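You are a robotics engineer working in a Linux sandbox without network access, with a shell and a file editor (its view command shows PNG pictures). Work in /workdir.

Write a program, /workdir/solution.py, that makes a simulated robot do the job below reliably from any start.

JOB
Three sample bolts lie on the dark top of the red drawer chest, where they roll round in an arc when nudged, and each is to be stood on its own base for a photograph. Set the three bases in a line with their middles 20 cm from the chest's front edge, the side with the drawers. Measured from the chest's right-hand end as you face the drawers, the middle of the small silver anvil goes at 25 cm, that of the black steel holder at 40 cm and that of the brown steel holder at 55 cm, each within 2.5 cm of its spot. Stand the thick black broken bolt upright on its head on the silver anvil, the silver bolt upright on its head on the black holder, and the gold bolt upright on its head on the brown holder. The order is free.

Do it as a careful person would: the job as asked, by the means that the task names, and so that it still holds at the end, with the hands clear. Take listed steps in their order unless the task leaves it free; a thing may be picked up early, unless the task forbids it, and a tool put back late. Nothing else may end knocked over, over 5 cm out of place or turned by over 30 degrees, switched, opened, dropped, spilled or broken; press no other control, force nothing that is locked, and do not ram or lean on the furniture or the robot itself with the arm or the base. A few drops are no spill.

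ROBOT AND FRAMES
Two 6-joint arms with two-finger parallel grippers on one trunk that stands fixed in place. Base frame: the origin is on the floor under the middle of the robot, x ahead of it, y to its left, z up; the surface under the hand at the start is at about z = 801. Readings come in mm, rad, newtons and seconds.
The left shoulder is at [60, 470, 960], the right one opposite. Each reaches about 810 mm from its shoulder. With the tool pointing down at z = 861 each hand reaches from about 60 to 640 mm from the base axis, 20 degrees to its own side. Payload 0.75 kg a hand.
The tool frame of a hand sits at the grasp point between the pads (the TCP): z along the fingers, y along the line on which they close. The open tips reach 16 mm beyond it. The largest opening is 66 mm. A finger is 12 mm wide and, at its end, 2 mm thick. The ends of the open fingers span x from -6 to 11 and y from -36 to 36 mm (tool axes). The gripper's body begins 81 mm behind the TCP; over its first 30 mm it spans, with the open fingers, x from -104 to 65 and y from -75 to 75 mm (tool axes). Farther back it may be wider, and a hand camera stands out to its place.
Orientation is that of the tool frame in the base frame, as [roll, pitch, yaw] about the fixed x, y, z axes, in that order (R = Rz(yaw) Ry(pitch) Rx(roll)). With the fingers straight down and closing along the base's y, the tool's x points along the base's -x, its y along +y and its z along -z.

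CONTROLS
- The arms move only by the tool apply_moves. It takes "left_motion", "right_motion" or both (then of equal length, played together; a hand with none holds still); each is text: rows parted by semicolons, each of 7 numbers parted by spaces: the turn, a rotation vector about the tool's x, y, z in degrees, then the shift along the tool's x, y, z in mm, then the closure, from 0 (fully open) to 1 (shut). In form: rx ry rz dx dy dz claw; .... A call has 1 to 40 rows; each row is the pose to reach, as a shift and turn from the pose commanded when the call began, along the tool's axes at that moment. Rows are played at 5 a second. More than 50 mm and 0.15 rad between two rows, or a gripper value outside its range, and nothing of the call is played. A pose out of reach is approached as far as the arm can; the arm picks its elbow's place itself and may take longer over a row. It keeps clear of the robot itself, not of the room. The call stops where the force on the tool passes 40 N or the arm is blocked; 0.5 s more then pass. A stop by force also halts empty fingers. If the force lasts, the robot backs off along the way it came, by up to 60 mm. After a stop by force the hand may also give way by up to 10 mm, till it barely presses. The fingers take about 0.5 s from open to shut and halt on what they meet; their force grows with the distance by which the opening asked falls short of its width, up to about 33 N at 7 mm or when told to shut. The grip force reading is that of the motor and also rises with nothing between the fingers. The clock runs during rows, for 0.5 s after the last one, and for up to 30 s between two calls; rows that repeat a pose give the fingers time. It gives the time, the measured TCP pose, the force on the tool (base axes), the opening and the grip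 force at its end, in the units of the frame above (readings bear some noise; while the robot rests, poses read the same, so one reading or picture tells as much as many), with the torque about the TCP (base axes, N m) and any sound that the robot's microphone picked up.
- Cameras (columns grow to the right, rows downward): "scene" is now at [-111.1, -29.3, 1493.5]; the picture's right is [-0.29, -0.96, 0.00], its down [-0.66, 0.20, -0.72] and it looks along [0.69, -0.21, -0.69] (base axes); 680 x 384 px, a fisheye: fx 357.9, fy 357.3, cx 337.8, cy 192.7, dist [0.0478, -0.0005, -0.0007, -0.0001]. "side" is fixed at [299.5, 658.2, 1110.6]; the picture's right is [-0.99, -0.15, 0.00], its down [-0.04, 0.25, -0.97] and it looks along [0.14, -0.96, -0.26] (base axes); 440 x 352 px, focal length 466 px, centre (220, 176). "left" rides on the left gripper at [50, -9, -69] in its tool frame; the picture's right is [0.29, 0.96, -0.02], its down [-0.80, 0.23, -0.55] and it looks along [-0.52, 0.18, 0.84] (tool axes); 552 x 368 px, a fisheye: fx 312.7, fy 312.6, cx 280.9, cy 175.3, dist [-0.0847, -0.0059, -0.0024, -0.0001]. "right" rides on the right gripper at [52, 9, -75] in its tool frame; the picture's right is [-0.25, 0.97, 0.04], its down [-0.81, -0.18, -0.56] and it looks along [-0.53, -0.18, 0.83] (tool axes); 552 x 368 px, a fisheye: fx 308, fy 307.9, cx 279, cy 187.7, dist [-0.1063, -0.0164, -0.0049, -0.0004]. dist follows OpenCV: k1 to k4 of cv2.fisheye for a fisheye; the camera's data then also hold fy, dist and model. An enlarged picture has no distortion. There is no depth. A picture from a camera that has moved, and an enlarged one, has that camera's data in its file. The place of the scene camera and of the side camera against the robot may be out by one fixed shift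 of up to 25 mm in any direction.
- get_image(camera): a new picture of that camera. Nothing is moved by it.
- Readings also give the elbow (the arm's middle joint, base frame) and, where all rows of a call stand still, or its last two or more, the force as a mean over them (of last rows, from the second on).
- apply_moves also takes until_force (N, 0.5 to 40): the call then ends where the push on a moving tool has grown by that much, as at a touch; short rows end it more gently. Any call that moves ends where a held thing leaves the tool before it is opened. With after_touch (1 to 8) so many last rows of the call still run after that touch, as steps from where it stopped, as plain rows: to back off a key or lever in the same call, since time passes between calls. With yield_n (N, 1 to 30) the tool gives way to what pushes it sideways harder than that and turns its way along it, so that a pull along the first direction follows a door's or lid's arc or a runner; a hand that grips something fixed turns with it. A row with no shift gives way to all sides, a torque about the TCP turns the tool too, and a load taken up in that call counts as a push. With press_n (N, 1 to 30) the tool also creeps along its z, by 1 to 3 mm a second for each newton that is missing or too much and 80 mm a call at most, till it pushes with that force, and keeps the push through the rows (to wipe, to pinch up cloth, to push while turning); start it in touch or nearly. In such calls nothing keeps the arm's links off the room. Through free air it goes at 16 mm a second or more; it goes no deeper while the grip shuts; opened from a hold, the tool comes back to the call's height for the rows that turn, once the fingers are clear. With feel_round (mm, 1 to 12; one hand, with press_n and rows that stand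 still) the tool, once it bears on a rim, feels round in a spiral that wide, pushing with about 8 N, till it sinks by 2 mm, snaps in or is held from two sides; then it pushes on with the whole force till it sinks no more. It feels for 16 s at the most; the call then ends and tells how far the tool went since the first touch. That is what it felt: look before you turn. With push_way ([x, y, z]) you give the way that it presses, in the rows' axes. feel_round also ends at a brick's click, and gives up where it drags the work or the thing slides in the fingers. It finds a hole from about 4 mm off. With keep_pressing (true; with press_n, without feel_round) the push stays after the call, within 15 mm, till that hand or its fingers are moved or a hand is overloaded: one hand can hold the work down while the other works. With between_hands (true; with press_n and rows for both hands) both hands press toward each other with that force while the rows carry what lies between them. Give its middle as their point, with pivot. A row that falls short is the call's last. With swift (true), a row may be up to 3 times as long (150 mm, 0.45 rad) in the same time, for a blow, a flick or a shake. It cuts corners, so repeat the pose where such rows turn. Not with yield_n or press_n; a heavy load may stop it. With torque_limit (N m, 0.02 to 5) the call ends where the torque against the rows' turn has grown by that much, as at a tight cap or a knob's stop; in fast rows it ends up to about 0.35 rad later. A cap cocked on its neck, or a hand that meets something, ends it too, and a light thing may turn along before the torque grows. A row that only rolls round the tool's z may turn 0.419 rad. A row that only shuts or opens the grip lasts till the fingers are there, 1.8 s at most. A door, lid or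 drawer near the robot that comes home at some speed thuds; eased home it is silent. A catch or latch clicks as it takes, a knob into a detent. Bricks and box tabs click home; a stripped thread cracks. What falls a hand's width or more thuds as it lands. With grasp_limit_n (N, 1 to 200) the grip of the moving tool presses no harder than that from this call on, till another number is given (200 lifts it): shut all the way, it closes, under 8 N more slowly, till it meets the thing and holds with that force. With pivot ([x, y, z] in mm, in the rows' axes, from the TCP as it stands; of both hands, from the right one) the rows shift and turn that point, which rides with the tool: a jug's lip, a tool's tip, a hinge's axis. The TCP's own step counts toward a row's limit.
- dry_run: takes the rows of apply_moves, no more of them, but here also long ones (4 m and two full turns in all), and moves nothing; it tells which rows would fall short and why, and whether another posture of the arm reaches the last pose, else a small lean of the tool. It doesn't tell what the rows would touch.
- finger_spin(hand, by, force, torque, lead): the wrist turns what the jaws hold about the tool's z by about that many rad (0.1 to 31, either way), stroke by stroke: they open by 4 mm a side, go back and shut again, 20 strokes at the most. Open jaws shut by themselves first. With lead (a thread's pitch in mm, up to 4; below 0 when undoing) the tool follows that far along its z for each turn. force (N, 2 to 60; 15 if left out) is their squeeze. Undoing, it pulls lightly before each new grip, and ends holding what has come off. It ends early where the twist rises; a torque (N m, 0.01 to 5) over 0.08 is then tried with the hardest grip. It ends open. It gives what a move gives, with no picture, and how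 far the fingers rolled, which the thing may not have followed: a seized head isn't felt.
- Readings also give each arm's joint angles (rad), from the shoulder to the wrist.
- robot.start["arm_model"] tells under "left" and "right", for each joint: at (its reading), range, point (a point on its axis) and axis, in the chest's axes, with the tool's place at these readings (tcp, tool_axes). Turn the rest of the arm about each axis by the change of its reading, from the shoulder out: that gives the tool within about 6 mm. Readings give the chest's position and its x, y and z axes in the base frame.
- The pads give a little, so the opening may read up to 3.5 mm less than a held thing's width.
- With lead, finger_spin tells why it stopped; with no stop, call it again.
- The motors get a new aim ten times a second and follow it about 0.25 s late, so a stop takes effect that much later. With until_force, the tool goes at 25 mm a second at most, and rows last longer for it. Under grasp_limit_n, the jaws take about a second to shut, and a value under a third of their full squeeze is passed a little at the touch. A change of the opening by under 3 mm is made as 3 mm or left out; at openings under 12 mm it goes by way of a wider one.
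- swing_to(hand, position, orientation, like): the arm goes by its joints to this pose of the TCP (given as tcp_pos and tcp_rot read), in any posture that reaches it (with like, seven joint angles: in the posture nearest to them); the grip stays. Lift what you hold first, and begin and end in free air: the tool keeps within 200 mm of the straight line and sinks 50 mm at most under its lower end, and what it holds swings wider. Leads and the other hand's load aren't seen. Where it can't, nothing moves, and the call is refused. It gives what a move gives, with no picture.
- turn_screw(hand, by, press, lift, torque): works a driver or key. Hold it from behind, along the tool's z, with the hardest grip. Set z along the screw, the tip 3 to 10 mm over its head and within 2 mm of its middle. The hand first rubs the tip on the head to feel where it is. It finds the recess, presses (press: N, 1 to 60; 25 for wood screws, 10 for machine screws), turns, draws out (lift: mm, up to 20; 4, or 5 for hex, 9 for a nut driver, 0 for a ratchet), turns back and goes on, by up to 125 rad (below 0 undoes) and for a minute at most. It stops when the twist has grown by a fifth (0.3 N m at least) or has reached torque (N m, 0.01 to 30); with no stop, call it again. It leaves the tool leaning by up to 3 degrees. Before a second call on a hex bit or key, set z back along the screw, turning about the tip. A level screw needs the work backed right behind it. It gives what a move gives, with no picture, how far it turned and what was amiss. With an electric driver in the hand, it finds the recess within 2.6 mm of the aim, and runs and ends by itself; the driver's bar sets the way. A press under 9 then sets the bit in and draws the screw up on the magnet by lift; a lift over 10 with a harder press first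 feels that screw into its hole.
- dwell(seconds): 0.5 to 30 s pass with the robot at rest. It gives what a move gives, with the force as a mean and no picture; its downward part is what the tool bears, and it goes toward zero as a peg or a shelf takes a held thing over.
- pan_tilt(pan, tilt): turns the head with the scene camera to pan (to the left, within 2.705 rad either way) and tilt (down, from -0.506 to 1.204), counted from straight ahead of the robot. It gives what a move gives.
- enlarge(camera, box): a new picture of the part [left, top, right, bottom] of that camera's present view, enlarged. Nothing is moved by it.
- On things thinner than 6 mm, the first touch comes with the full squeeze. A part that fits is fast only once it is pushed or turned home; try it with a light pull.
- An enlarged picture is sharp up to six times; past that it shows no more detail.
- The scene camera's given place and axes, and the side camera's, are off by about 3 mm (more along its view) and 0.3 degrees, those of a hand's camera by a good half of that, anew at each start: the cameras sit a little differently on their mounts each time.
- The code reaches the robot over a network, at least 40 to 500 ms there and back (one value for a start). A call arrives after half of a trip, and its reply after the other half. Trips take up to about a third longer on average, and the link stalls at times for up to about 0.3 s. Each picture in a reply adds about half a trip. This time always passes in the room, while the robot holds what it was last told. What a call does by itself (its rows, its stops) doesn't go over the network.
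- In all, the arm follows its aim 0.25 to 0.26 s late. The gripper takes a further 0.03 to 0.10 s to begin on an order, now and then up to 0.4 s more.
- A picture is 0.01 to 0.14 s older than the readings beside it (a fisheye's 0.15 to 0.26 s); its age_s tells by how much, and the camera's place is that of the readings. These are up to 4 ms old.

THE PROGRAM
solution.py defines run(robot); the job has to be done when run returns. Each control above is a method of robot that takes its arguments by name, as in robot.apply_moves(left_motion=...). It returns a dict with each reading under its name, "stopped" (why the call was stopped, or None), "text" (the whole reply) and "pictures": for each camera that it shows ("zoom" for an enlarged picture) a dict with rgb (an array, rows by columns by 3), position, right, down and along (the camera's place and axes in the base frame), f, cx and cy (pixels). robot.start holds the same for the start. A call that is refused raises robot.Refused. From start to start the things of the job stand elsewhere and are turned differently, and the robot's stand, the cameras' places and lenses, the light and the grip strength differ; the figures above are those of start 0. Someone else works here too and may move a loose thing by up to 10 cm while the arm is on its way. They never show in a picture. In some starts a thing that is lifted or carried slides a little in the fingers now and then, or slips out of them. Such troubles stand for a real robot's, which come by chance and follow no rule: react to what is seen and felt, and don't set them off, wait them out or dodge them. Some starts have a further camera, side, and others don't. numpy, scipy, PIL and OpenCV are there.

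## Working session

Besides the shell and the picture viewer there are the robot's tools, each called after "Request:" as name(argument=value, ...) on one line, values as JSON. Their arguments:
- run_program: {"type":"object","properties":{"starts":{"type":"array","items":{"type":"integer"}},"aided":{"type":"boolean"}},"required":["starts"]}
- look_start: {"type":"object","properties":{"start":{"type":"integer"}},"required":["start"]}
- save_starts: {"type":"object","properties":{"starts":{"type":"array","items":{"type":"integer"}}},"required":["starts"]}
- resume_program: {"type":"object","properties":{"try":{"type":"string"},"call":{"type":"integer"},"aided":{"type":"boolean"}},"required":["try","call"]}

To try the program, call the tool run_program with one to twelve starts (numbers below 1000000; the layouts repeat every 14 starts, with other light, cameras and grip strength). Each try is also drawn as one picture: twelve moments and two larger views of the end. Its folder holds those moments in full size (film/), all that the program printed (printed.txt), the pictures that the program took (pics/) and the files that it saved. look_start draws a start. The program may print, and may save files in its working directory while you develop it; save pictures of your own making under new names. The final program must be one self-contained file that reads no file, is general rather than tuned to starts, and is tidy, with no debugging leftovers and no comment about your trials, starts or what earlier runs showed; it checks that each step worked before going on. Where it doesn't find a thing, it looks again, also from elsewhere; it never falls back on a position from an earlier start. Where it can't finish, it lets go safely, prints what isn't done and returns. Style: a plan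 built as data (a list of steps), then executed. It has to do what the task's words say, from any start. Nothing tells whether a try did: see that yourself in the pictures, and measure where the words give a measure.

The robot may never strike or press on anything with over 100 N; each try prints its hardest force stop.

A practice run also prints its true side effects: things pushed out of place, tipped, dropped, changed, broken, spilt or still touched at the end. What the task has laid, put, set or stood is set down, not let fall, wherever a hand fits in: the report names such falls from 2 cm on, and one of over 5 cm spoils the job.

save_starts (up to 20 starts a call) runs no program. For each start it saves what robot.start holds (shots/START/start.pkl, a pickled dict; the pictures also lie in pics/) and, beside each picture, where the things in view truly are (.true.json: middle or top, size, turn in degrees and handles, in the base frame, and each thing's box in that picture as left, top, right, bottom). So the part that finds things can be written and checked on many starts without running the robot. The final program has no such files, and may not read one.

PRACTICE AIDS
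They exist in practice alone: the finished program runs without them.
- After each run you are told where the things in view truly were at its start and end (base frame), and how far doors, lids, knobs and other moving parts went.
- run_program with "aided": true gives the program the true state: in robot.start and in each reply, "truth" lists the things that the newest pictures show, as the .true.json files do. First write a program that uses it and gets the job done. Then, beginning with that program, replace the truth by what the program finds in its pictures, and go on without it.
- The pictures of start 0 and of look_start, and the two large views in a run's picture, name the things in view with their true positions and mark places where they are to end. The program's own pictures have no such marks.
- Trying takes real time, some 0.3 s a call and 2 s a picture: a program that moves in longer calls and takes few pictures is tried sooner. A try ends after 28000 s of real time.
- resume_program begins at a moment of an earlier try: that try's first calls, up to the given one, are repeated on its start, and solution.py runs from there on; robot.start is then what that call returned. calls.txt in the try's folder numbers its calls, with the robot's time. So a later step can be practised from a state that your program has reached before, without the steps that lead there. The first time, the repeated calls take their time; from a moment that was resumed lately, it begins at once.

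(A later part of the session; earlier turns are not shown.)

```bash
cd /workdir && cat src/e_arm.py
```

```text
# ---------------------------------------------------------------- an arm and its hand

UPPER_ARM, FOREARM, HAND, CRANK = 305.9, 300.0, 200.0, np.arctan2(60, 300)
JOINTS_FROM = np.array([-3.0, -1.76, 0.5, -3.0, -1.78, -3.0])
JOINTS_TO = np.array([3.0, 1.17, 3.05, 3.0, 2.15, 3.0])
SLACK = np.array([4, 20, 10, 5, 8, 4]) / 1000   # rad that a joint's friction swallows, at least
LIKELY_ERRORS = np.array([1, 1, 1.5, 3, 3, 3, 12, 12, 12])  # of the joints (degrees), of the shoulder
ARM_KILOS, HAND_KILOS = 0.81, 0.38              # as if they hung at the wrist and at the fingertips
MOST_MOMENT = 880.0                             # kg mm that the shoulder lifts with ease
OPEN, EMPTY = 66.0, 8.0                         # the widest opening; shut on nothing below this
PADS = np.array([3.0, 0.0, 7.0])                # where a gripped thing's axis runs, in the tool
FINGER = ((16, -5, 11, 3), (-45, -26, 26, 27), (-70, -28, 28, 30))  # z, x from, x to, thickness
BODY = np.vstack([box_points(low, high, 18) for low, high in (
    ((-30, -75, -105), (22, 75, -70)), ((-104, -25, -150), (-40, 25, -100)),
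    ((38, -28, -90), (66, 28, -60)), ((-38, -38, -240), (38, 38, -110)))])


def finger_corners(width):
    """The corners of both fingers' cross-sections, in the tool frame."""
    return np.array([[[(x, side * (width / 2 + y), z) for x in xs for y in (0, thickness)]
                      for z, *xs, thickness in FINGER] for side in (-1, 1)])


def hand_points(width):
    corners = finger_corners(width)
    return np.vstack([BODY, np.linspace(corners[:, 0], corners[:, 1], 7).reshape(-1, 3)])


def backed(tool, distance):
    return shifted(tool, -distance * tool[:3, 2])


# At these joint readings a known thing was seen so in the tool frame, so far from where expected.
Sighting = namedtuple("Sighting", "joints thing seen surprise")


class Arm:
    """One arm.  Its poses are in the world model: the readings, corrected by what it sees.

    The joints' offsets are fitted to all sightings; shift and twist take up what they
    leave of the latest one.
    """

    def __init__(self, robot, world, side):
        self.robot, self.world, self.side = robot, world, side
        self.sign = sign = 1 if side == "right" else -1
        self.signs = np.array([sign, 1, 1, sign, 1, sign])
        self.shoulder = np.array([60.0, -470.0 * sign, 960.0])
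        self.sightings, self.offsets, self.shift, self.twist = [], np.zeros(6), np.zeros(3), pose()
        self.opening, self.load = OPEN, None
        self.read(robot.start)
        self.ordered, self.rising, self.leads = self.joints, np.zeros(6, int), np.zeros((2, 6))
        self.rest = self.solve(pose([300, -490 * sign, 1020], turn("y", 180)), np.zeros(6))

    # Kinematics

    def as_read(self, q):
        plane, upper, fore = spin(UP * q[0]), q[1] + CRANK, q[1] + q[2]
        wrist = self.shoulder + plane @ [UPPER_ARM * np.sin(upper) + FOREARM * np.sin(fore), 0,
                                         UPPER_ARM * np.cos(upper) + FOREARM * np.cos(fore)]
        axes = plane @ spin([0, fore, 0]) @ spin(UP * q[3]) @ spin([0, q[4], 0]) @ spin(UP * q[5])
        return pose(wrist + HAND * axes[:, 2], axes)

    def tool_at(self, joints):
        return shifted(self.as_read(joints + self.offsets) @ self.twist, self.shift)

    tool = property(lambda self: self.tool_at(self.joints))
    held = property(lambda self: self.load.at(self.tool @ self.load.place))

    def solutions(self, tool):
        """The joint angles that give a pose, with the wrist bent either way."""
        tool = shifted(tool, -self.shift) @ self.twist.T
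        x, y, z = backed(tool, HAND)[:3, 3] - self.shoulder
        span = np.sqrt(x * x + y * y + z * z)
        if span > 600 or np.hypot(x, y) < 110:
            return []
        upper, fore = np.arctan2(np.hypot(x, y), z) + [-1, 1] * np.arccos(
            [(span ** 2 + a * a - b * b) / (2 * a * span)
             for a, b in ((UPPER_ARM, FOREARM), (FOREARM, UPPER_ARM))])
        arm = np.arctan2(y, x), upper - CRANK, fore - upper + CRANK
        m = (spin(UP * arm[0]) @ spin([0, fore, 0])).T @ tool[:3, :3]
        both = [np.array([*arm, np.arctan2(s * m[1, 2], s * m[0, 2]),
                          s * np.arctan2(np.hypot(*m[2, :2]), m[2, 2]),
                          np.arctan2(s * m[2, 1], -s * m[2, 0])]) - self.offsets for s in (1, -1)]
        return [q for q in both if (q > JOINTS_FROM).all() and (q < JOINTS_TO).all()]

    def solve(self, tool, near):
        return min(self.solutions(tool), key=lambda q: np.abs(q - near).sum(), default=None)

    def line(self, joints, goal, pace):
        """The joint angles along a straight way, or None where the arm cannot follow it."""
        start, path = self.tool_at(joints), [joints]
        shift, twist = goal[:3, 3] - start[:3, 3], spin_vector(goal[:3, :3] @ start[:3, :3].T)
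        count = 1 + int(max(np.linalg.norm(shift), 250 * np.linalg.norm(twist)) / pace)
        for part in np.arange(1, count + 1) / count:
            q = self.solve(pose(start[:3, 3] + part * shift, spin(part * twist) @ start[:3, :3]),
                           path[-1])
            if q is None or abs(q[4]) < 0.1 or np.abs(q - path[-1]).max() > 0.02 * pace:
                return None
            path.append(q)
        return path

    def leg(self, start, end):
        """Stops between two postures: the fingertips on a straight line, the wrist never straight."""
        count = 2 + int(np.abs(end - start).max() / 0.7)
        stops = np.linspace(start, end, count)[1:]
        stops[:, 4] = np.copysign(np.maximum(np.abs(stops[:, 4]), 0.15), stops[:, 4])
        tips = np.linspace(self.as_read(start)[:3, 3], self.as_read(end)[:3, 3], count)[1:]
        for (q, tip), _ in itertools.product(zip(stops, tips), range(4)):
            now = self.as_read(q)[:3, 3]
            slopes = [1000 * (self.as_read(q + nudge / 1000)[:3, 3] - now) for nudge in np.eye(3, 6)]
            q[:3] += np.clip(np.linalg.pinv(slopes).T @ (tip - now), -0.2, 0.2)
        return list(np.clip(stops, JOINTS_FROM, JOINTS_TO))

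    def haul(self, joints, thing):
        """How much nearer than in this posture a thing must be for the shoulder to lift it."""
        tool, kilos = self.as_read(joints), HAND_KILOS + KILOS[thing.name] * thing.size ** 3
        tip, wrist = [(self.shoulder - p[:3, 3]) * [1, 1, 0] for p in (tool, backed(tool, HAND))]
        moment = ARM_KILOS * np.linalg.norm(wrist) + kilos * tip @ unit(wrist)
        return unit(wrist) * max(0, moment - MOST_MOMENT) / (ARM_KILOS + kilos)

    def room(self, joints, things):
        """How far the hand and its load are from the top, the board and the things."""
        tool = self.tool_at(joints)
        points = apply(tool, hand_points(self.width))
        if self.load:
            points = np.vstack([points, apply(tool, self.load.skin())])
        return min(self.world.distance(points, things).min(), 1.6 * (points[:, 2].min() - TOP))

    def route(self, end):
        """Postures to swing through to reach the given one, no higher than is needed."""
        things, ends = list(self.world.things.values()), (self.joints, end)
        tools, rooms = [self.tool_at(q) for q in ends], [self.room(q, things) for q in ends]
        routes = []
        for rise, inward in itertools.product((0, 20, 50, 90, 140, 200), (0, 0.6)):
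            height = min(tool[2, 3] for tool in tools) + rise
            vias = [self.solve(shifted(tool, [-inward * rise * (tool[0, 3] > 420), 0,
                                              max(0, height - tool[2, 3])]), q)
                    for tool, q in zip(tools, ends)]
            if any(via is None for via in vias):
                continue
            stops, spare = [self.joints], np.inf
            for via in (*vias, end):
                stops += self.leg(stops[-1], via)
            for a, b in zip(stops, stops[1:]):
                for q in np.linspace(a, b, 2 + int(np.abs(b - a).max() / 0.06)):
                    tip = self.tool_at(q)[:3, 3]
                    wanted = min(30, *[room - 3 + 0.15 * np.linalg.norm(tip - tool[:3, 3])
                                       for room, tool in zip(rooms, tools)])
                    spare = min(spare, self.room(q, things) / max(wanted, 2))
            routes.append((spare, stops[1:]))
            if spare >= 1:
                break
        spare, stops = max(routes, key=lambda route: route[0], default=(0, None))
        if spare < 0.5:
            raise Setback(f"the {self.side} hand has no free way")
        return stops

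    # Moving

    def read(self, reply):
        self.reading = pose(reply[f"{self.side}_tcp_pos"],
                            Rotation.from_euler("xyz", reply[f"{self.side}_tcp_rot"]).as_matrix())
        self.joints = np.delete(reply[f"{self.side}_joint angles"], 2) * self.signs
        self.width = reply[f"{self.side}_width"]

    def led(self, start, end):
        """What to order so that the joints, which trail by their friction, arrive at end."""
        self.rising = np.where(np.abs(end - start) > 0.0012, end > start, self.rising)
        if self.load and np.linalg.norm(self.haul(end, self.load)) > 25:
            self.rising[1] = 1      # an overtaxed shoulder can only give way
        return end + self.leads[self.rising, range(6)]

    def send(self, ordered, control, **arguments):
        """Make a call, see that it went as ordered, and learn how far the joints trail."""
        before = self.joints
        try:
            reply = control(**arguments)
        except self.robot.Refused as refusal:
            raise Refusal(f"the {self.side} arm refused a move: {refusal}") from refusal
        self.read(reply)
        if reply["stopped"] or "out of reach" in reply["text"]:
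            self.ordered, self.leads = self.joints, np.zeros((2, 6))
            raise Setback(f"the {self.side} arm stopped: {reply['stopped'] or 'out of reach'}")
        self.ordered, lead = ordered, np.clip(ordered - self.joints, -8 * SLACK, 8 * SLACK)
        if np.abs(self.joints - before).max() > 0.3:
            self.leads = np.array([lead - SLACK, lead + SLACK])
        self.leads = np.array([np.minimum(self.leads[0], lead), np.maximum(self.leads[1], lead)])
        self.leads[self.rising, range(6)] = lead

    def play(self, postures):
        """Send joint postures as rows."""
        for first in range(0, len(postures), 40):
            part, origin = postures[first:first + 40], inverse(self.as_read(self.ordered))
            rows = [[*np.degrees(spin_vector(step[:3, :3])), *step[:3, 3], 1 - self.opening / OPEN]
                    for step in (origin @ self.as_read(q) for q in part)]
            text = "; ".join(" ".join(f"{value:.4f}" for value in row) for row in rows)
            self.send(part[-1], self.robot.apply_moves, **{f"{self.side}_motion": text})

    def swing(self, joints, halvings=2):
        """Go by the joints to a posture; a swing that is refused is made in two halves."""
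        ordered = self.led(self.joints, joints)
        tool = self.as_read(ordered)
        try:
            self.send(ordered, self.robot.swing_to, hand=self.side, position=tool[:3, 3].tolist(),
                      orientation=Rotation.from_matrix(tool[:3, :3]).as_euler("xyz").tolist(),
                      like=np.insert(ordered * self.signs, 2, 0).tolist())
        except Refusal:
            if not halvings:
                raise
            for stop in ((self.joints + joints) / 2, joints):
                self.swing(stop, halvings - 1)

    def travel(self, joints):
        if joints is None:
            raise Setback(f"the {self.side} hand does not reach")
        for stop in self.route(joints):
            if np.abs(stop - self.joints).max() > 0.03:
                self.swing(stop)

    def glide(self, goal, pace=10):
        path = self.line(self.joints, goal, pace)
        if path is None:
            raise Setback(f"the {self.side} hand cannot go straight on")
        self.play([self.led(a, b) for a, b in zip(path, path[1:] + path[-1:])])

    def miss(self, goal):
        """How far the tool is from a pose, in mm, with a degree counted as one."""
        change = inverse(self.tool) @ goal
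        return max(np.linalg.norm(change[:3, 3]),
                   np.degrees(np.linalg.norm(spin_vector(change[:3, :3]))))

    def settle(self, goal, tolerance, tries=4):
        for _ in range(tries):
            if self.miss(goal) > tolerance:
                self.glide(goal)

    def grip(self, opening):
        self.opening = min(opening, OPEN)
        self.play([self.ordered] * 3)

    def still_holds(self):
        """Feel whether there is a load; one that has gone is noted as fallen."""
        if self.load:
            attempt(self.grip, 0)
            if self.width < EMPTY:
                self.world.fallen.add(self.load.name)
                self.load = None
        return self.load is not None

    # Seeing

    def picture(self):
        self.send(self.ordered, self.robot.dwell, seconds=0.5)
        picture = self.robot.get_image(camera=self.side)["pictures"][self.side]
        return carried(picture, self.tool @ inverse(self.reading))

    def screens(self):
        return [ConvexHull(apply(self.tool, corners.reshape(-1, 3))).equations * [1, 1, 1, -1]
                for corners in finger_corners(self.width - 2)]

    def see_load(self, picture, screens=()):
        """See how the held thing sits in the fingers."""
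        held, tool = self.held, self.tool
        if self.width < EMPTY:
            raise Setback(f"the {held.name} is no longer in the {self.side} hand")
        for reach, most in ((13, 16), (30, 48)):
            variants = [held.at(turned_about(apply(tool, PADS), spin(tool[:3, 1] * swivel)) @ held.place)
                        for swivel in np.radians(sorted(range(-most, most + 1, 8), key=abs))]
            fit = find_near(picture, variants, reach, freedoms((3, 3, 3), (3, 3, 3)), screens)
            if fit.score > SURE:
                self.load = fit.at(inverse(tool) @ fit.place)
                return
        raise Setback(f"the {held.name} is not seen in the {self.side} hand")

    def see_resting(self, base):
        """Correct the arm by where the scene camera shows its load on a base; give that as seen."""
        held = self.held.moved(UP * (base.top - self.held.foot))
        self.world.face(OUTLOOKS[0])
        picture = self.world.close_up(held.foot)
        view = View(picture, held.middle, 70, 2.0, self.screens())
        fit = view.refine(find_resting(view, [held], 18), freedoms((4, 4, 0), (2, 2, 5)))
        if fit.score > SURE:
            self.correct(Sighting(self.joints, fit, self.load, 0))
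        view = View(picture, base.middle, 70, 2.0, self.screens() + self.held.solids())
        fit = find_resting(view, [base], 30)
        return fit if fit.score > SURE else base

    def sight(self, picture, thing, reach):
        """The sighting of a thing up to reach mm from where it is expected, or None."""
        screens = self.screens() + (self.held.solids() if self.load else [])
        tilt = min(4, reach / 8)
        ways = freedoms([reach / 3] * 3, [tilt, tilt, 5 * thing.is_bolt], axes=thing.place[:3, :3])
        fit = find_near(picture, thing.rolls(), reach, ways, screens)
        surprise = np.linalg.norm(fit.middle - thing.middle)
        if fit.score < SURE or surprise > 1.3 * reach:
            return None
        return Sighting(self.joints, thing, fit.at(inverse(self.tool) @ fit.place), surprise)

    def misfits(self, errors):
        """How ill joint offsets (6, in degrees) and a shift (3) agree with the sightings."""
        rows = [errors / LIKELY_ERRORS]
        for joints, thing, seen, _ in self.sightings:
            tool = shifted(self.as_read(joints + np.radians(errors[:6])), errors[6:])
            seen = seen.at(tool @ seen.place)
            rows += [(seen.middle - thing.middle) / 3, np.degrees(seen.axis - thing.axis)]
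        return np.concatenate(rows)

    def calibrate(self):
        """Make the model of the arm agree with the sightings, and wholly with the latest."""
        errors = optimize.least_squares(self.misfits, np.zeros(9), loss="soft_l1", f_scale=2).x
        self.offsets, self.shift, self.twist = np.radians(errors[:6]), errors[6:], pose()
        for joints, thing, seen, _ in self.sightings[-1:]:
            tool = self.as_read(joints + self.offsets)
            self.twist = pose(axes=turn_between(seen.axis, thing.axis @ tool[:3, :3]))
            self.shift = thing.middle - apply(tool @ self.twist, seen.middle)

    def forget(self, thing):
        self.sightings = [s for s in self.sightings if s.thing is not thing]
        self.calibrate()

    def correct(self, sighting):
        self.sightings = [s for s in self.sightings if s.thing is not sighting.thing] + [sighting]
        self.calibrate()
```

```bash
cd /workdir && cat src/f_plan.py src/g_steps.py
```

```text
# ---------------------------------------------------------------- the plan

ORDER = ("black holder", "brown holder", "gold bolt", "silver bolt", "anvil", "broken bolt")
STANDOFF = 100  # from so far back a hand first looks at a thing
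NEARBY = 150    # nearer than this, one thing may keep the hands from another
HARD = 25       # the cost above which a step is a last resort
NO_STEP = np.inf, None

# The fingers slant by so many degrees toward a thing's foot and lean round its axis if it lies;
# the hand's camera is on the side of the foot, unless the grasp is flipped.
Grasp = namedtuple("Grasp", "slant lean flipped")
# An arm takes a thing by a grasp and leaves it as goal, on the base of that name or on the top.
Step = namedtuple("Step", "words arm grasp goal base")


def cheapest(options):
    return min(options, key=lambda option: option[0], default=NO_STEP)


def grasps(thing, upright):
    """Each (cost, grasp) for a thing that is to be left upright or lying."""
    if not upright:
        slants = (0, -10, 10, 20, -20, 30, -30, 40, -40) if thing.is_bolt else (10, 20, 30, 40)
    elif thing.is_bolt:
        slants = (20, 15, 25, 10, 30, 5, 40)
    else:
        slants = (70, 60, 80, 50, 45, 90, 40, 35, 30)
    leans = (0,) if upright or thing.upright else (0, 15, -15, 28, -28)
    return [(0.06 * rank ** 2 + abs(lean) / 2 + flipped, Grasp(slant, lean, flipped))
            for lean in leans for flipped in range(2 - upright) for rank, slant in enumerate(slants)]


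def opening_for(thing, lean=0):
    """How wide the fingers open; less where they lean, to keep the lower one off the top."""
    return min(thing.thickness + 28 - 0.55 * abs(lean), OPEN)


def hold(thing, grasp):
    """A thing's pose in the tool frame, with the fingers clear of its foot."""
    height = thing.size * thing.shape.drums[0][2] + 16 + thing.is_bolt + min(grasp.slant, 0) ** 2 / 65
    axes = turn("y", 90 + grasp.slant) @ turn("z", 180 * grasp.flipped)
    return inverse(pose(UP * height - axes @ (PADS + [0, 0, abs(grasp.lean) / 6]), axes))


def way_off(thing, tool):
    """The direction from which the fingers come to a thing, and in which they leave it."""
    return -tool[:3, 2] if thing.upright else unit(UP - tool[2, 1] * tool[:3, 1])


def stance(world, arm, thing, held, others, near=None, lean=0):
    """The best (cost, posture) for having the hand on a thing that sits in it as held."""
    unturned = inverse(held)
    if thing.upright:
        turns = range(0, 360, 10)
    else:
        turns = [heading(-thing.place[2, :3]) - heading(unturned[:3, 2]) + lean]
    postures = [(0.5 * q[3] ** 2 + 0.3 * q[5] ** 2 + (max(0, 1.4 - q[2]) / 0.3) ** 2
                 + (0 if near is None else 0.3 * np.abs(q - near).max()), q) for degrees in turns
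                for q in arm.solutions(thing.place @ pose(axes=turn("z", degrees)) @ unturned)]
    points = hand_points(opening_for(thing, lean))
    doubt, options = 0.06 * np.linalg.norm(points, axis=1), []
    for cost, q in sorted(postures, key=lambda option: option[0]):
        if cost > cheapest(options)[0]:
            break
        tool, haul = arm.tool_at(q), arm.haul(q, thing)
        ways = STANDOFF * way_off(thing, tool), haul, haul + 35 * UP
        lines = [arm.line(q, shifted(tool, way), 35) for way in ways]
        if None in lines:
            continue
        passed, at = np.vstack(lines), apply(tool, points)
        room = min((at[:, 2] - TOP - doubt)[points[:, 2] < -25].min(),
                   *[(world.distance(at + part * way, others) - doubt).min()
                     for way in ways if way.any() for part in (0, 0.3, 0.6, 1)],
                   *[2 * world.distance(thing.skin() + part * haul, others).min() - 10
                     for part in (0.3, 0.6, 1) if haul.any()])
        bend = min((passed - JOINTS_FROM).min(), (JOINTS_TO - passed).min(),
                   np.abs(passed[:, 4]).min() - 0.1)
        if room > 3 and bend > 0.08:
            options.append((cost + np.linalg.norm(haul) / 30 + (max(0, 30 - room) / 8) ** 2
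                            + (max(0, 0.33 - bend) / 0.12) ** 2, q))
    return cheapest(options)


def taking(world, arm, thing, grasp, others):
    return stance(world, arm, thing, hold(thing, grasp), others, lean=grasp.lean)


def is_laden(things, thing):
    return thing.upright and any(other.upright and np.linalg.norm(other.foot - thing.top) < 22
                                 for other in things.values())


def is_done(world, things, name):
    thing = things.get(name)
    if not thing or not thing.upright or (name in world.fallen and thing is world.things.get(name)):
        return False
    if name in SPOT_OF:
        return np.linalg.norm(thing.foot - world.spot(name)) < (19 if is_laden(things, thing) else 13)
    return (is_done(world, things, BASE_OF[name])
            and np.linalg.norm(thing.foot - things[BASE_OF[name]].top) < 8)


def without(things, name):
    return {other: thing for other, thing in things.items() if other != name}


def is_free(world, things, goal, margin):
    return world.distance(goal.skin(), without(things, goal.name).values()).min() > margin


def neighbours(things, thing):
    """The things near a thing, the nearest first."""
    gaps = {name: np.linalg.norm(other.middle - thing.middle)
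            for name, other in without(things, thing.name).items()}
    return [things[name] for name in sorted(gaps, key=gaps.get) if gaps[name] < NEARBY]


def free_places(world, things, thing):
    """The thing at free places on the top, off the others' spots, the nearest first."""
    attitudes = [] if thing.is_bolt else [(False, 0)]
    if thing.is_bolt or not thing.upright:
        attitudes += [(True, 0), (True, 55), (True, -55)]
    taken = world.clutter + [world.spot(name) for name in SPOT_OF if name != thing.name]
    spots = sorted((apply(world.chest, [back, left, -TOP])
                    for back in (90, 140, 190) for left in range(80, 850, 50)),
                   key=lambda spot: np.linalg.norm((spot - thing.middle)[:2]))
    places = [thing.resting(tipped, yaw + heading(world.chest[:3, 0])).moved(spot)
              for spot in spots for tipped, yaw in attitudes]
    return [place for place in places
            if is_free(world, things, place, 35) and place.distance(taken).min() > 45]


class Planner:
    """Works out steps for things as they will lie by then, given as a dict by their names."""

    def __init__(self, world, arms):
        self.world, self.arms = world, arms

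    def steps_to(self, things, goals, words, base=None):
        """For each of a thing's goals, the best (cost, step) that brings it there."""
        takings = {}
        for goal in goals:
            thing, others = things[goal.name], without(things, goal.name).values()
            options = []
            for (cost, grasp), arm in itertools.product(grasps(thing, goal.upright), self.arms):
                cost += self.world.failures[arm, thing.name, grasp] ** 2 + 3 * goal.axis[1] ** 2
                if cost > cheapest(options)[0] or is_laden(things, thing):
                    continue
                if (arm, grasp) not in takings:
                    takings[arm, grasp] = taking(self.world, arm, thing, grasp, others)
                first, posture = takings[arm, grasp]
                if cost + first < cheapest(options)[0]:
                    last, _ = stance(self.world, arm, goal, hold(thing, grasp), others, posture)
                    options.append((cost + first + last, Step(words, arm, grasp, goal, base)))
            yield cheapest(options)

    def is_hemmed_in(self, things, thing):
        """Whether its neighbours keep the hands from a thing that is still to be taken."""
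        def can_take(others, limit):
            return any(cost + taking(self.world, arm, thing, grasp, others)[0] < limit
                       for cost, grasp in grasps(thing, thing.upright) for arm in self.arms)

        near = neighbours(things, thing)
        return bool(near and not is_done(self.world, things, thing.name)
                    and not can_take(near, HARD) and can_take([], HARD - 3))

    def final_step(self, things, name):
        """The best (cost, step) that brings a thing to where the job wants it."""
        base = BASE_OF.get(name)
        if base and not is_done(self.world, things, base):
            return NO_STEP
        goal = things[name].at(pose(things[base].top if base else self.world.spot(name)))
        if not is_free(self.world, without(things, base), goal, 12) or any(
                self.is_hemmed_in({**things, name: goal}, near)
                and not self.is_hemmed_in(without(things, name), near)
                for near in neighbours(things, goal)):
            return NO_STEP
        words = f"stand the {name} on the {base}" if base else f"set the {name} on its spot"
        return next(self.steps_to(things, [goal], words, base))

    def detour(self, things, mover, name, limit):
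        """The best (cost, steps) that put one thing elsewhere, so that a final step gets easier."""
        extra = least = 15 if is_done(self.world, things, mover) else 3
        if mover != name and least + 2 < limit:
            least += self.final_step(without(things, mover), name)[0]
        options = [(limit, None)]
        if least + 2 < limit:
            steps = self.steps_to(things, free_places(self.world, things, things[mover]),
                                  f"move the {mover} to a handier place")
            for tried, (cost, step) in enumerate(steps):
                if cost + least < cheapest(options)[0]:
                    more, last = self.final_step({**things, mover: step.goal}, name)
                    options.append((cost + extra + more, [step, last]))
                if cheapest(options)[0] < least + 2 + tried / 8:
                    break
        return cheapest(options[1:])

    def clearing(self, things, thing):
        """The best (cost, step) that takes a neighbour well away from a thing."""
        for mover in neighbours(things, thing):
            places = [place for place in free_places(self.world, things, mover)
                      if np.linalg.norm(place.middle - thing.middle) > NEARBY][:20]
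            option = cheapest(self.steps_to(things, places, f"take the {mover.name} out of the way"))
            if option[0] < HARD:
                return option
        return NO_STEP

    def next_steps(self, things):
        """Steps to free a thing, else for the first task that is not hard, else for the easiest."""
        for thing in things.values():
            if self.is_hemmed_in(things, thing) and (step := self.clearing(things, thing)[1]):
                return [step]
        options = [NO_STEP]
        for name in ORDER:
            if (name in things and not is_done(self.world, things, name) and cheapest(options)[0] > HARD
                    and (name in SPOT_OF or is_done(self.world, things, BASE_OF[name]))):
                cost, step = self.final_step(things, name)
                options.append((cost, [step]))
                for mover in (name, *without(things, name)):
                    options.append(self.detour(things, mover, name, cheapest(options)[0]))
        return cheapest(options)[1]

    def plan(self):
        """The list of steps that leads from what is seen now to the finished job."""
        things, plan = dict(self.world.things), []
        while len(plan) < 16 and (steps := self.next_steps(things)):
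            plan += steps
            things.update((step.goal.name, step.goal) for step in steps)
        return plan


# ---------------------------------------------------------------- doing a step

def sight(arm, thing, *reaches):
    """Look for a thing with the hand's camera, near where it is expected and then farther."""
    picture = arm.picture()
    if arm.load:
        arm.see_load(picture)
    for reach in reaches:
        if sighting := arm.sight(picture, thing, reach):
            return sighting
    arm.forget(thing)
    raise Setback(f"the {arm.side} hand does not see the {thing.name} where it was")


def first_look(world, arm, thing):
    """Sight a thing; the scene camera tells whether a surprise is due to it or to the hand."""
    sighting = sight(arm, thing, 48, 80)
    if (sighting.surprise > 12 or not arm.sightings) and not world.still_there(thing):
        arm.travel(arm.rest)
        if not world.still_there(thing):
            raise Setback(f"the {thing.name} has been moved")
        arm.travel(sighting.joints)
    arm.correct(sighting)


def take(world, arm, thing, grasp):
    """Come up to a thing, looking again and again; grip it, draw it nearer if need be, lift it."""
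    _, posture = taking(world, arm, thing, grasp, world.others(thing.name))
    if posture is None:
        raise Setback(f"the {thing.name} cannot be taken as planned")
    tool = arm.tool_at(posture)
    way = way_off(thing, tool)
    standoff = shifted(tool, STANDOFF * way)
    arm.grip(opening_for(thing, grasp.lean))
    arm.travel(arm.solve(standoff, posture))
    first_look(world, arm, thing)
    arm.settle(standoff, 15)
    for distance, reach, tolerance in ((50, 20, 7), (22, 12, 4), (0, 10, 3)):
        goal = shifted(tool, distance * way)
        for _ in range(3):
            arm.settle(goal, 0.7 * tolerance)
            sighting = sight(arm, thing, reach)
            arm.correct(sighting)
            if arm.miss(goal) < tolerance:
                break
        else:
            raise Setback(f"the {arm.side} hand does not get to the {thing.name}")
    arm.grip(0)
    if abs(arm.width + 1.5 - thing.thickness) > 4:
        arm.grip(opening_for(thing, grasp.lean))
        raise Setback(f"the {arm.side} hand did not get a proper hold of the {thing.name}")
    nearer = shifted(arm.tool, arm.haul(arm.joints, thing))
    for _ in range(3):
        attempt(arm.settle, nearer, 12, 1)
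    arm.load = sighting.seen
    del world.things[thing.name]
    arm.settle(shifted(arm.tool, 30 * UP), 6)
    arm.see_load(arm.picture())


def placing(arm, tool, goal):
    """The tool pose, as near the given one as may be, that has the load at its goal."""
    held = tool @ arm.load.place
    axes = turn_between(held[:3, 2], goal.axis) @ held[:3, :3]
    return pose(goal.foot, axes) @ inverse(arm.load.place)


def touch_down(arm, goal, step, beyond):
    """Sink step by step over a pose until the load rests and the hand sinks no more."""
    trail = []
    while len(trail) < 3 or trail[-3][0] - arm.tool[2, 3] > 0.6 * step:
        height = arm.tool[2, 3]
        if height < goal[2, 3] - beyond:
            raise Setback(f"nothing is felt under the {arm.load.name}")
        trail.append((height, arm.ordered))
        arm.glide(shifted(goal, UP * (height - step - goal[2, 3])))
    arm.play([trail[-3][1]])


def set_on_top(arm, posture, goal):
    tool, hover = arm.tool_at(posture), arm.haul(posture, goal) + 30 * UP
    arm.travel(arm.solve(shifted(tool, hover), posture))
    arm.see_load(arm.picture())
    tool = placing(arm, tool, goal)
    arm.settle(shifted(tool, hover), 8)
    arm.glide(shifted(tool, 15 * UP), pace=5)
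    touch_down(arm, tool, 3.5, 25)


def beside(arm, tool, back, aside, up, nod=0):
    """A pose off the given one, with the fingers nodding down by so many degrees."""
    way = unit(tool[:3, 2] * [-1, -1, 0])
    return shifted(tool @ pose(axes=turn("y", nod)),
                   back * way + aside * arm.sign * np.cross(UP, way) + up * UP)


def come_beside(world, arm, posture, goal, base, side):
    """Carry a bolt up to its base from one side, where it does not hide the base."""
    tool, near = arm.tool_at(posture), (27, 45 * side, 15)
    for up, nod in itertools.product((-5, 10, 25), (15, 10, 5, 0)):
        paths = [arm.line(posture, beside(arm, tool, *place), 20)
                 for place in ((85, 55 * side, up, nod), near)]
        if all(paths) and min(arm.room(q, world.others(base.name)) for q in sum(paths, [])) > 18:
            break
    else:
        raise Setback(f"there is no room on that side of the {base.name}")
    arm.travel(paths[0][-1])
    sighting = sight(arm, base, 30, 50)
    if sighting.surprise > 15 and not world.still_there(base):
        raise Setback(f"the {base.name} seems to have been moved")
    arm.correct(sighting)
    arm.settle(beside(arm, placing(arm, tool, goal), *near), 3)


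def lower(arm, tool, goal, base, watch_base):
    """Bring a held bolt over its base and down until it rests, watching how it sits."""
    def over(height):
        return shifted(placing(arm, tool, goal), height * UP)

    screens = base.moved(3 * UP).solids()
    for height, tolerance in ((13, 3), (4, 1.5)):
        for _ in range(3):
            arm.settle(over(height), 0.8 * tolerance)
            picture = arm.picture()
            arm.see_load(picture, screens)
            if watch_base and (sighting := arm.sight(picture, base, 6)):
                arm.correct(sighting)
            if arm.miss(over(height)) < tolerance:
                break
    touch_down(arm, over(0), 2, 12)
    arm.see_load(arm.picture(), screens)


def set_on_base(world, arm, posture, goal, base):
    """Set a held bolt down on its base, again until the scene camera shows it in the middle."""
    tool = arm.tool_at(posture)
    if not any(arm.width > EMPTY and attempt(come_beside, world, arm, posture, goal, base, side)
               for side in (1, -1)):
        raise Setback(f"the {goal.name} did not get to the {base.name}")
    for repeat in range(4):
        lower(arm, tool, goal.at(pose(base.top)), base, watch_base=not repeat)
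        base = arm.see_resting(base)
        off = np.linalg.norm(([arm.held.foot, arm.held.middle] - base.top)[:, :2], axis=1)
        if off.max() < base.thickness / 10 + 1.4 + repeat / 2:
            return
    raise Setback(f"the {goal.name} does not stand squarely on the {base.name}")


def let_go(world, arm, thing, opening):
    """Open the fingers gently and draw them away from a thing that rests."""
    arm.load, world.things[thing.name] = None, thing
    world.fallen.discard(thing.name)
    for width in (arm.width + 5, arm.width + 12, opening):
        arm.grip(width)
    arm.glide(shifted(arm.tool, 70 * way_off(thing, arm.tool)), pace=7)


def leave(world, arm, goal, base=None):
    """Carry the load to its goal, on a base or on the top, and let go of it there."""
    _, posture = stance(world, arm, goal, arm.load.place, world.things.values(), arm.joints)
    if posture is None:
        raise Setback(f"the {goal.name} cannot be put there as it is held")
    if base:
        set_on_base(world, arm, posture, goal, base)
    else:
        set_on_top(arm, posture, goal)
    rested = placing(arm, arm.tool, goal) @ arm.load.place
    let_go(world, arm, goal.at(rested), OPEN if base else opening_for(goal))


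def execute(world, step):
    print(step.words)
    base = world.things.get(step.base)
    take(world, step.arm, world.things[step.goal.name], step.grasp)
    leave(world, step.arm, step.goal.at(pose(base.top)) if base else step.goal, base)
    step.arm.travel(step.arm.rest)


def check(world):
    """See that everything is where the plan expects it."""
    expected = dict(world.things)
    world.survey()
    for name, thing in expected.items():
        seen = world.things.get(name)
        if (not seen or np.linalg.norm([seen.foot - thing.foot, seen.top - thing.top]) > 20
                or is_done(world, expected, name) > is_done(world, world.things, name)):
            raise Setback(f"the {name} is not where the plan expects it")


# ---------------------------------------------------------------- after a setback

def rise(arm, height):
    """Lift the hand: straight up, or else along its fingers or toward its shoulder."""
    tool = arm.tool
    for way in (UP, -tool[:3, 2], unit(UP + unit(arm.shoulder - tool[:3, 3]))):
        if arm.line(arm.joints, shifted(tool, height * way), 10):
            return arm.settle(shifted(tool, height * way), 10, tries=2)
    arm.travel(arm.solve(shifted(tool, height * UP), arm.joints))


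def put_down_here(world, arm):
    attempt(touch_down, arm, arm.tool, 4, arm.held.middle[2] - TOP)
    if arm.still_holds():
        let_go(world, arm, arm.held, OPEN)


def recover(world, arm, thing):
    """Put a thing back if it is still held, and bring the hand clear."""
    places = [thing] * int(thing.foot[2] < TOP + 30) + free_places(world, world.things, thing)
    handy = (place for place in places if arm.load and is_free(world, world.things, place, 5)
             and stance(world, arm, place, arm.load.place, world.things.values())[0] < 15)
    for place in itertools.islice(handy, 3):
        if arm.still_holds():
            if arm.room(arm.joints, world.things.values()) < 15:
                attempt(rise, arm, 25)
            attempt(leave, world, arm, place)
    if arm.still_holds():
        attempt(put_down_here, world, arm)
    for _ in range(3):
        if arm.tool[2, 3] < TOP + 180:
            attempt(rise, arm, 60)
        if attempt(arm.travel, arm.rest):
            break


# ---------------------------------------------------------------- the job

def search_by_hand(world, arm, across):
    """Look for the missing things with a hand's camera from over the top's front."""
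    front = apply(world.chest, [40, across, 220])
    arm.grip(OPEN)
    arm.travel(arm.solve(pose(front, turn("y", 180)), arm.rest))
    if world.things:
        nearest = min(world.things.values(), key=lambda thing: thing.distance([front])[0])
        if sighting := arm.sight(arm.picture(), nearest, 48):
            arm.correct(sighting)
    picture = arm.picture()
    world.search(picture, lambda point: picture)


def look_around(world, arms):
    """Find all things; for one that is missing, look again from elsewhere."""
    world.survey()
    for outlook in OUTLOOKS[1:]:
        if world.missing():
            world.face(outlook)
            world.search(world.overview(), world.close_up)
    for arm, places in zip(arms, ((560, 760), (350, 150))):
        for across in places:
            if world.missing():
                attempt(search_by_hand, world, arm, across)
        attempt(arm.travel, arm.rest)


def work(world, arms):
    """Plan and execute; after a setback look and plan anew, until nothing is left to do."""
    for _ in range(14):
        look_around(world, arms)
        plan = Planner(world, arms).plan()
        if not plan:
            return
        for step in plan:
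            thing = world.things[step.goal.name]
            if not attempt(execute, world, step):
                world.failures[step.arm, thing.name, step.grasp] += 1
                recover(world, step.arm, thing)
                break
            if not attempt(check, world):
                break
    look_around(world, arms)


def run(robot):
    world = World(robot)
    arms = [Arm(robot, world, side) for side in ("left", "right")]
    for arm in arms:
        attempt(arm.swing, arm.rest)
    if any(attempt(world.measure_chest, outlook) for outlook in OUTLOOKS):
        work(world, arms)
    undone = [f"the {name} does not stand on " + (f"the {BASE_OF[name]}" if name in BASE_OF else "its spot")
              for name in SHAPES if not is_done(world, world.things, name)]
    print("Not done: " + "; ".join(undone) if undone else "Done: each bolt stands on its base.")
```

```bash
cd /workdir && cat scenD.py; cat lg; cat sh.py; ls runs | tail -5; ls runs/020_start38 | head -20
```

```text
# ---- scenario D: bolts hidden from the scene camera at first; the anvil is tipped; a bolt is stood on the bare top
_DONE=set()
@_wrap(World,'fit')
def _(old,s,picture,point,variants,reach,growth=0):
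    n=variants[0].name
    if n in('silver bolt','gold bolt') and n not in s.first_seen and picture['position'][2]>1300: return variants[0]._replace(score=0.0),False
    return old(s,picture,point,variants,reach,growth)
@_wrap(globals(),'leave')
def _(old,world,arm,goal,base=None):
    if goal.name=='anvil' and 'tip' not in _DONE:
        _DONE.add('tip'); print('TEST tip')
        attempt(arm.travel,arm.solve(pose(world.spot('anvil')+[-40,-30,70],arm.tool[:3,:3]),arm.joints))
        for v in ([0,1.3,0],[1.2,0,0],[-1.2,0,0],[0,1.0,0]):
            q=arm.solve(turned_about(arm.tool[:3,3],spin(v))@arm.tool,arm.joints)
            if q is not None and arm.room(q,world.things.values())>15 and attempt(arm.travel,q): break
        attempt(arm.settle,shifted(arm.tool,-25*UP),8); arm.grip(OPEN); arm.grip(0); raise Setback('test')
    if goal.name=='gold bolt' and 'stand' not in _DONE:
        _DONE.add('stand'); print('TEST stand on top')
        old(world,arm,goal.at(pose(apply(world.chest,[150,690,0])))); raise Setback('test')
    old(world,arm,goal,base)
#!/bin/bash
# lg run_start from to [pattern]
awk -v a=${2:-0} -v b=${3:-9999} '($1+0>=a && $1+0<=b) || $1+0==0' /workdir/runs/$1/log.txt | grep -v 'None ..stops so far' | grep -E "${4:-.}" | tr -s ' ' | sed 's/\[ /[/g; s/ \]/]/g' | cut -c1-${W:-230}
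# sh.py run ids... : draw logged fits
from dev import *
def load(run):
    C,P=pickle.load(open(f'/workdir/runs/{run}/cases.pkl','rb'))
    return C,(lambda p:dict(p,rgb=cv2.imdecode(P[p['rgb']],1)))
def raw(p,items,screens=(),text=''):
    im=(255*(p['rgb']/255.)**0.75).astype(np.uint8)
    for t,col in items:
        P=View(p,t.middle,80,1.0,screens).outline(t)[0]
        for u in project(p,P): cv2.circle(im,tuple(int(a) for a in (u*16).round()),10,col,-1,cv2.LINE_AA,4)
    cv2.putText(im,text,(3,14),0,0.5,(255,255,0),1,cv2.LINE_AA); return im
if __name__=='__main__':
    ims=[]
    for a in sys.argv[1:]:
        if 'start' in a: C,pic=load(a); continue
        c=C[int(a)]
        if c[0]=='near': ims.append(raw(pic(c[1]),[(Thing(*c[2][0]),(255,60,60)),(Thing(*c[6]),(0,255,0))],c[5],'%s %.2f'%(a,c[6][3])))
        if c[0]=='pic': ims.append(raw(pic(c[1]),[],text=a))
        if c[0]=='scene': t=Thing(*c[2]); ims.append(draw(View(pic(c[1]),t.middle,85,2.0),[(t,(0,255,0))],368,'%s %s %.2f'%(a,t.name,t.score)))
    mont(ims,min(3,len(ims)))
017_start37
018_start37
019_start37
020_start38
020_start40
calls.txt
cases.pkl
film
film.png
log.txt
pics
printed.txt
solution.py
```

```bash
cd /workdir && cat debug_tail.py; cat sim.py | head -60
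```

```text
# ================= development wrapper
import pickle as _pk, time as _time, traceback as _tb, builtins as _bi
np.set_printoptions(precision=1,suppress=True,linewidth=250)
_LOG=[];_CASES=[];_PICS=[];_T=[0]
def _log(*a): _LOG.append('%5.1f '%_T[0]+' '.join(str(x) for x in a))
def print(*a): _log('##',*a)
def _pid(p):
    for i in range(len(_PICS)-1,-1,-1):
        if _PICS[i] is p['rgb']: break
    else: _PICS.append(p['rgb']); i=len(_PICS)-1
    return dict(p,rgb=i)
def _deg(R): return np.degrees(spin_vector(R))
def _wrap(owner,name):
    def deco(f):
        old=owner[name] if isinstance(owner,dict) else getattr(owner,name)
        new=lambda *a,**k: f(old,*a,**k)
        owner.__setitem__(name,new) if isinstance(owner,dict) else setattr(owner,name,new)
    return deco
@_wrap(globals(),'find_near')
def _(old,picture,variants,reach,ways,screens):
    f=old(picture,variants,reach,ways,screens); t=variants[0]
    _log('  fit#%d'%len(_CASES),'held' if len(variants)>3 else 'sight',t.name,'reach',reach,'score %.2f'%f.score,'d',f.middle-t.middle,'rot',_deg(f.place[:3,:3]@t.place[:3,:3].T))
    _CASES.append(('near',_pid(picture),[tuple(v) for v in variants],reach,ways,screens,tuple(f))); return f
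@_wrap(Arm,'correct')
def _(old,s,g):
    old(s,g)
    _log('     hand',s.side,'offs',np.degrees(s.offsets),'shift',s.shift,'twist',_deg(s.twist[:3,:3]),*(('foot-top',s.held.foot-g.thing.top,'tilt',np.degrees(s.held.axis[:2])) if s.load else ()))
    _CASES.append(('hand',s.side,g.joints,tuple(g.thing),tuple(g.seen),s.load and tuple(s.held)))
@_wrap(World,'still_there')
def _(old,s,t):
    r=old(s,t); _log('  still_there#%d'%(len(_CASES)-1),t.name,r,'%.2f'%_CASES[-1][2][3]); return r
@_wrap(globals(),'let_go')
def _(old,world,arm,thing,opening):
    old(world,arm,thing,opening)
@_wrap(Arm,'see_resting')
def _(old,s,base):
    h=s.held; a=(tuple(h),s.tool,s.width); b=old(s,base); _CASES.append(('rest',_pid(s.world.close_ups[-1]),*a))
    _log('  resting#%d'%(len(_CASES)-1),h.name,'%.2f'%s.sightings[-1].thing.score,'hand',h.foot-base.top,'scene',(s.held.foot-b.top)[:2],'tilt',np.degrees(s.held.axis[:2]),'base',(b.foot-base.foot)[:2]); return b
@_wrap(Arm,'see_load')
def _(old,s,*a):
    r=old(s,*a); l=s.load; h=(PADS-l.foot)@l.axis
    _log('     load at %.1f'%h,l.foot+h*l.axis-PADS,'slant %.1f'%(angle(l.axis,UP)-90),'side %.1f'%np.degrees(l.axis[1]),'w',s.width); return r
@_wrap(Arm,'glide')
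def _(old,s,goal,*a,**k):
    p=s.tool[:3,3]; r=old(s,goal,*a,**k)
    _log('glide',s.side[0],'by',goal[:3,3]-p,'miss',s.tool[:3,3]-goal[:3,3],_deg(s.tool[:3,:3]@goal[:3,:3].T),'z %.1f'%s.tool[2,3],'lead',(1000*(s.ordered-s.joints)).round().astype(int),'F',s.robot.last[s.side+'_ft_force']); return r
@_wrap(Arm,'swing')
def _(old,s,q,*a):
    r=old(s,q,*a); _log('swing',s.side[0],s.tool_at(q)[:3,3],q.round(2).tolist(),'miss',s.tool[:3,3]-s.tool_at(q)[:3,3],'lead',(1000*(s.ordered-s.joints)).round().astype(int)); return r
@_wrap(Arm,'grip')
def _(old,s,w,*a,**k):
    p=s.tool[:3,3]; r=old(s,w,*a,**k); _log('grip %.1f'%w,s.width,s.robot.last[s.side+'_finger_force'],'moved',s.tool[:3,3]-p); return r
@_wrap(World,'survey')
def _(old,s,*a,**k):
    b=dict(s.things); r=old(s,*a,**k)
    _log('survey',*['%s %.2f %s%s'%(n[:5],t.score,apply(inverse(s.chest),t.foot).round().astype(int),' d%s'%(t.middle-b[n].middle) if n in b and np.linalg.norm(t.middle-b[n].middle)>1.5 else '') for n,t in sorted(s.things.items())],'missing',set(SHAPES)-set(s.things))
    _CASES.append(('survey',[_pid(p) for p in s.close_ups],s.chest,[tuple(t) for t in b.values()],[tuple(t) for t in s.things.values()])); return r
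@_wrap(World,'fit')
def _(old,s,picture,point,variants,reach,growth=0):
    _TINT[0]=None; r=old(s,picture,point,variants,reach,growth); t=r[0]
    if t.score>0.33 or len(variants)==1:
        if len(variants)>1 or not r[1]: _log('  scene#%d'%len(_CASES),t.name,'quick' if len(variants)==1 else 'up' if t.upright else 'lying','%.2f'%t.score,r[1],apply(inverse(s.chest),t.foot).round().astype(int))
        _CASES.append(('scene',_pid(picture),tuple(t),r[1],_TINT[0],len(variants)))
    return r
_TINT=[None]
@_wrap(View,'tint')
def _(old,s,t): _TINT[0]=old(s,t); return _TINT[0]
@_wrap(Arm,'picture')
def _(old,s):
    p=old(s); _CASES.append(('pic',_pid(p),s.tool,s.width)); return p
@_wrap(Arm,'send')
def _(old,s,ordered,c,**k):
    a=(s.joints,s.ordered,s.leads.copy(),s.rising); old(s,ordered,c,**k); _CASES.append(('move',s.side,*a,ordered,s.joints,s.load and s.load.name,s.robot.name,s.robot.last[s.side+'_ft_force']))
class _Robot:
    def __init__(s,r): s.r=r; s.start=s.last=r.start; s.Refused=r.Refused; s.n=0
    def __getattr__(s,name):
        def call(**k):
            s.n+=1; s.name=name
            try: r=getattr(s.r,name)(**k)
            except s.Refused as e: s.n-=1; _log('!! refused',name,{a:np.round(v,2).tolist() if isinstance(v,list) else v for a,v in k.items()}); raise
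            if 't' in r:
                s.last=r; _T[0]=r['t']
                extra=[l for l in r['text'].split('\n') if l and not l.startswith(('t:','left_','right_','chest','head','left joints allow','right joints allow','stops so far'))]
                if extra or r['stopped']: _log('!! call',s.n,name,r['stopped'],extra)
            return r
        return call
@_wrap(globals(),'run')
def _(old,robot):
    t0=_time.time(); r=_Robot(robot)
    try: old(r)
    except Exception: _log('## CRASH',' / '.join(l.strip() for l in _tb.format_exc().split('\n')[::-1] if '^^' not in l and 'lambda' not in l)[:900])
    open('log.txt','w').write('\n'.join(_LOG)+'\n')
    _pk.dump((_CASES,[cv2.imencode('.png',p)[1] for p in _PICS]),open('cases.pkl','wb'))
    _bi.print('calls',r.n,'t %.0f'%_T[0],'real %.0f'%(_time.time()-t0),'|'.join(l[9:70].replace('the ','') for l in _LOG if l[6:8]=='##' and not l[9:].startswith(('set the','stand the'))))
# kinematic stand-in for the robot: checks planning and routes offline
from dev import *
import dev
class Kin:
    class Refused(Exception): pass
    def __init__(s): s.start=pickle.load(open('/workdir/shots/0/start.pkl','rb'))
def fake(arm,stats):
    def send(ordered,control,**k):
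        if 'like' in k:
            P=np.array([arm.as_read(q)[:3,3] for q in np.linspace(arm.joints,ordered,12)])
            stats['sink']=max(stats['sink'],min(P[0,2],P[-1,2])-P[:,2].min()); stats['swings']+=1
        if arm.load:
            h=arm.load.at(arm.tool_at(ordered)@arm.load.place); low=h.skin()[:,2].min()
            floor=max([TOP]+[t.top[2] for t in arm.world.things.values() if np.linalg.norm((t.top-h.foot)[:2])<10])
            stats['high'][h.name[:5]]=max(stats['high'].get(h.name[:5],0),int(low-TOP))
            if low<floor-3: return
        arm.joints=arm.ordered=ordered
        near=[t for t in arm.world.things.values() if t.distance([apply(arm.tool,PADS)])[0]==0]+([arm.load] if arm.load else [])
        arm.width=max([arm.opening]+[t.thickness-1 for t in near])
    arm.send=send; arm.picture=lambda:None; arm.sight=lambda p,t,*a,**k:Sighting(arm.joints,t,t.at(inverse(arm.tool)@t.place),0); arm.see_load=lambda *a:True; arm.see_resting=lambda b:b
Kin.apply_moves=Kin.swing_to=Kin.dwell=None
def setup(c,t,cl):
    r=Kin(); w=World(r); w.chest=c; w.clutter=cl; w.things={a[0]:Thing(*a) for a in t}; w.survey=w.still_there=lambda *a:True
    arms=[Arm(r,w,h) for h in('left','right')]; stats=dict(sink=0,swings=0,high={})
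    for a in arms: fake(a,stats); a.joints=a.ordered=a.rest
    return w,arms,stats
dev.print=lambda *a:None
if __name__=='__main__':
  W=pickle.load(open('worlds.pkl','rb'))
  for s in W:
    w,arms,stats=setup(*W[s]); t0=time.time()
    try:
        for st in Planner(w,arms).plan(): execute(w,st)
    except Setback as e: print('SETBACK',st.words,e)
    print(s,'%.1f'%(time.time()-t0),'sink %.0f'%stats['sink'],stats['swings'],stats['high'])
```

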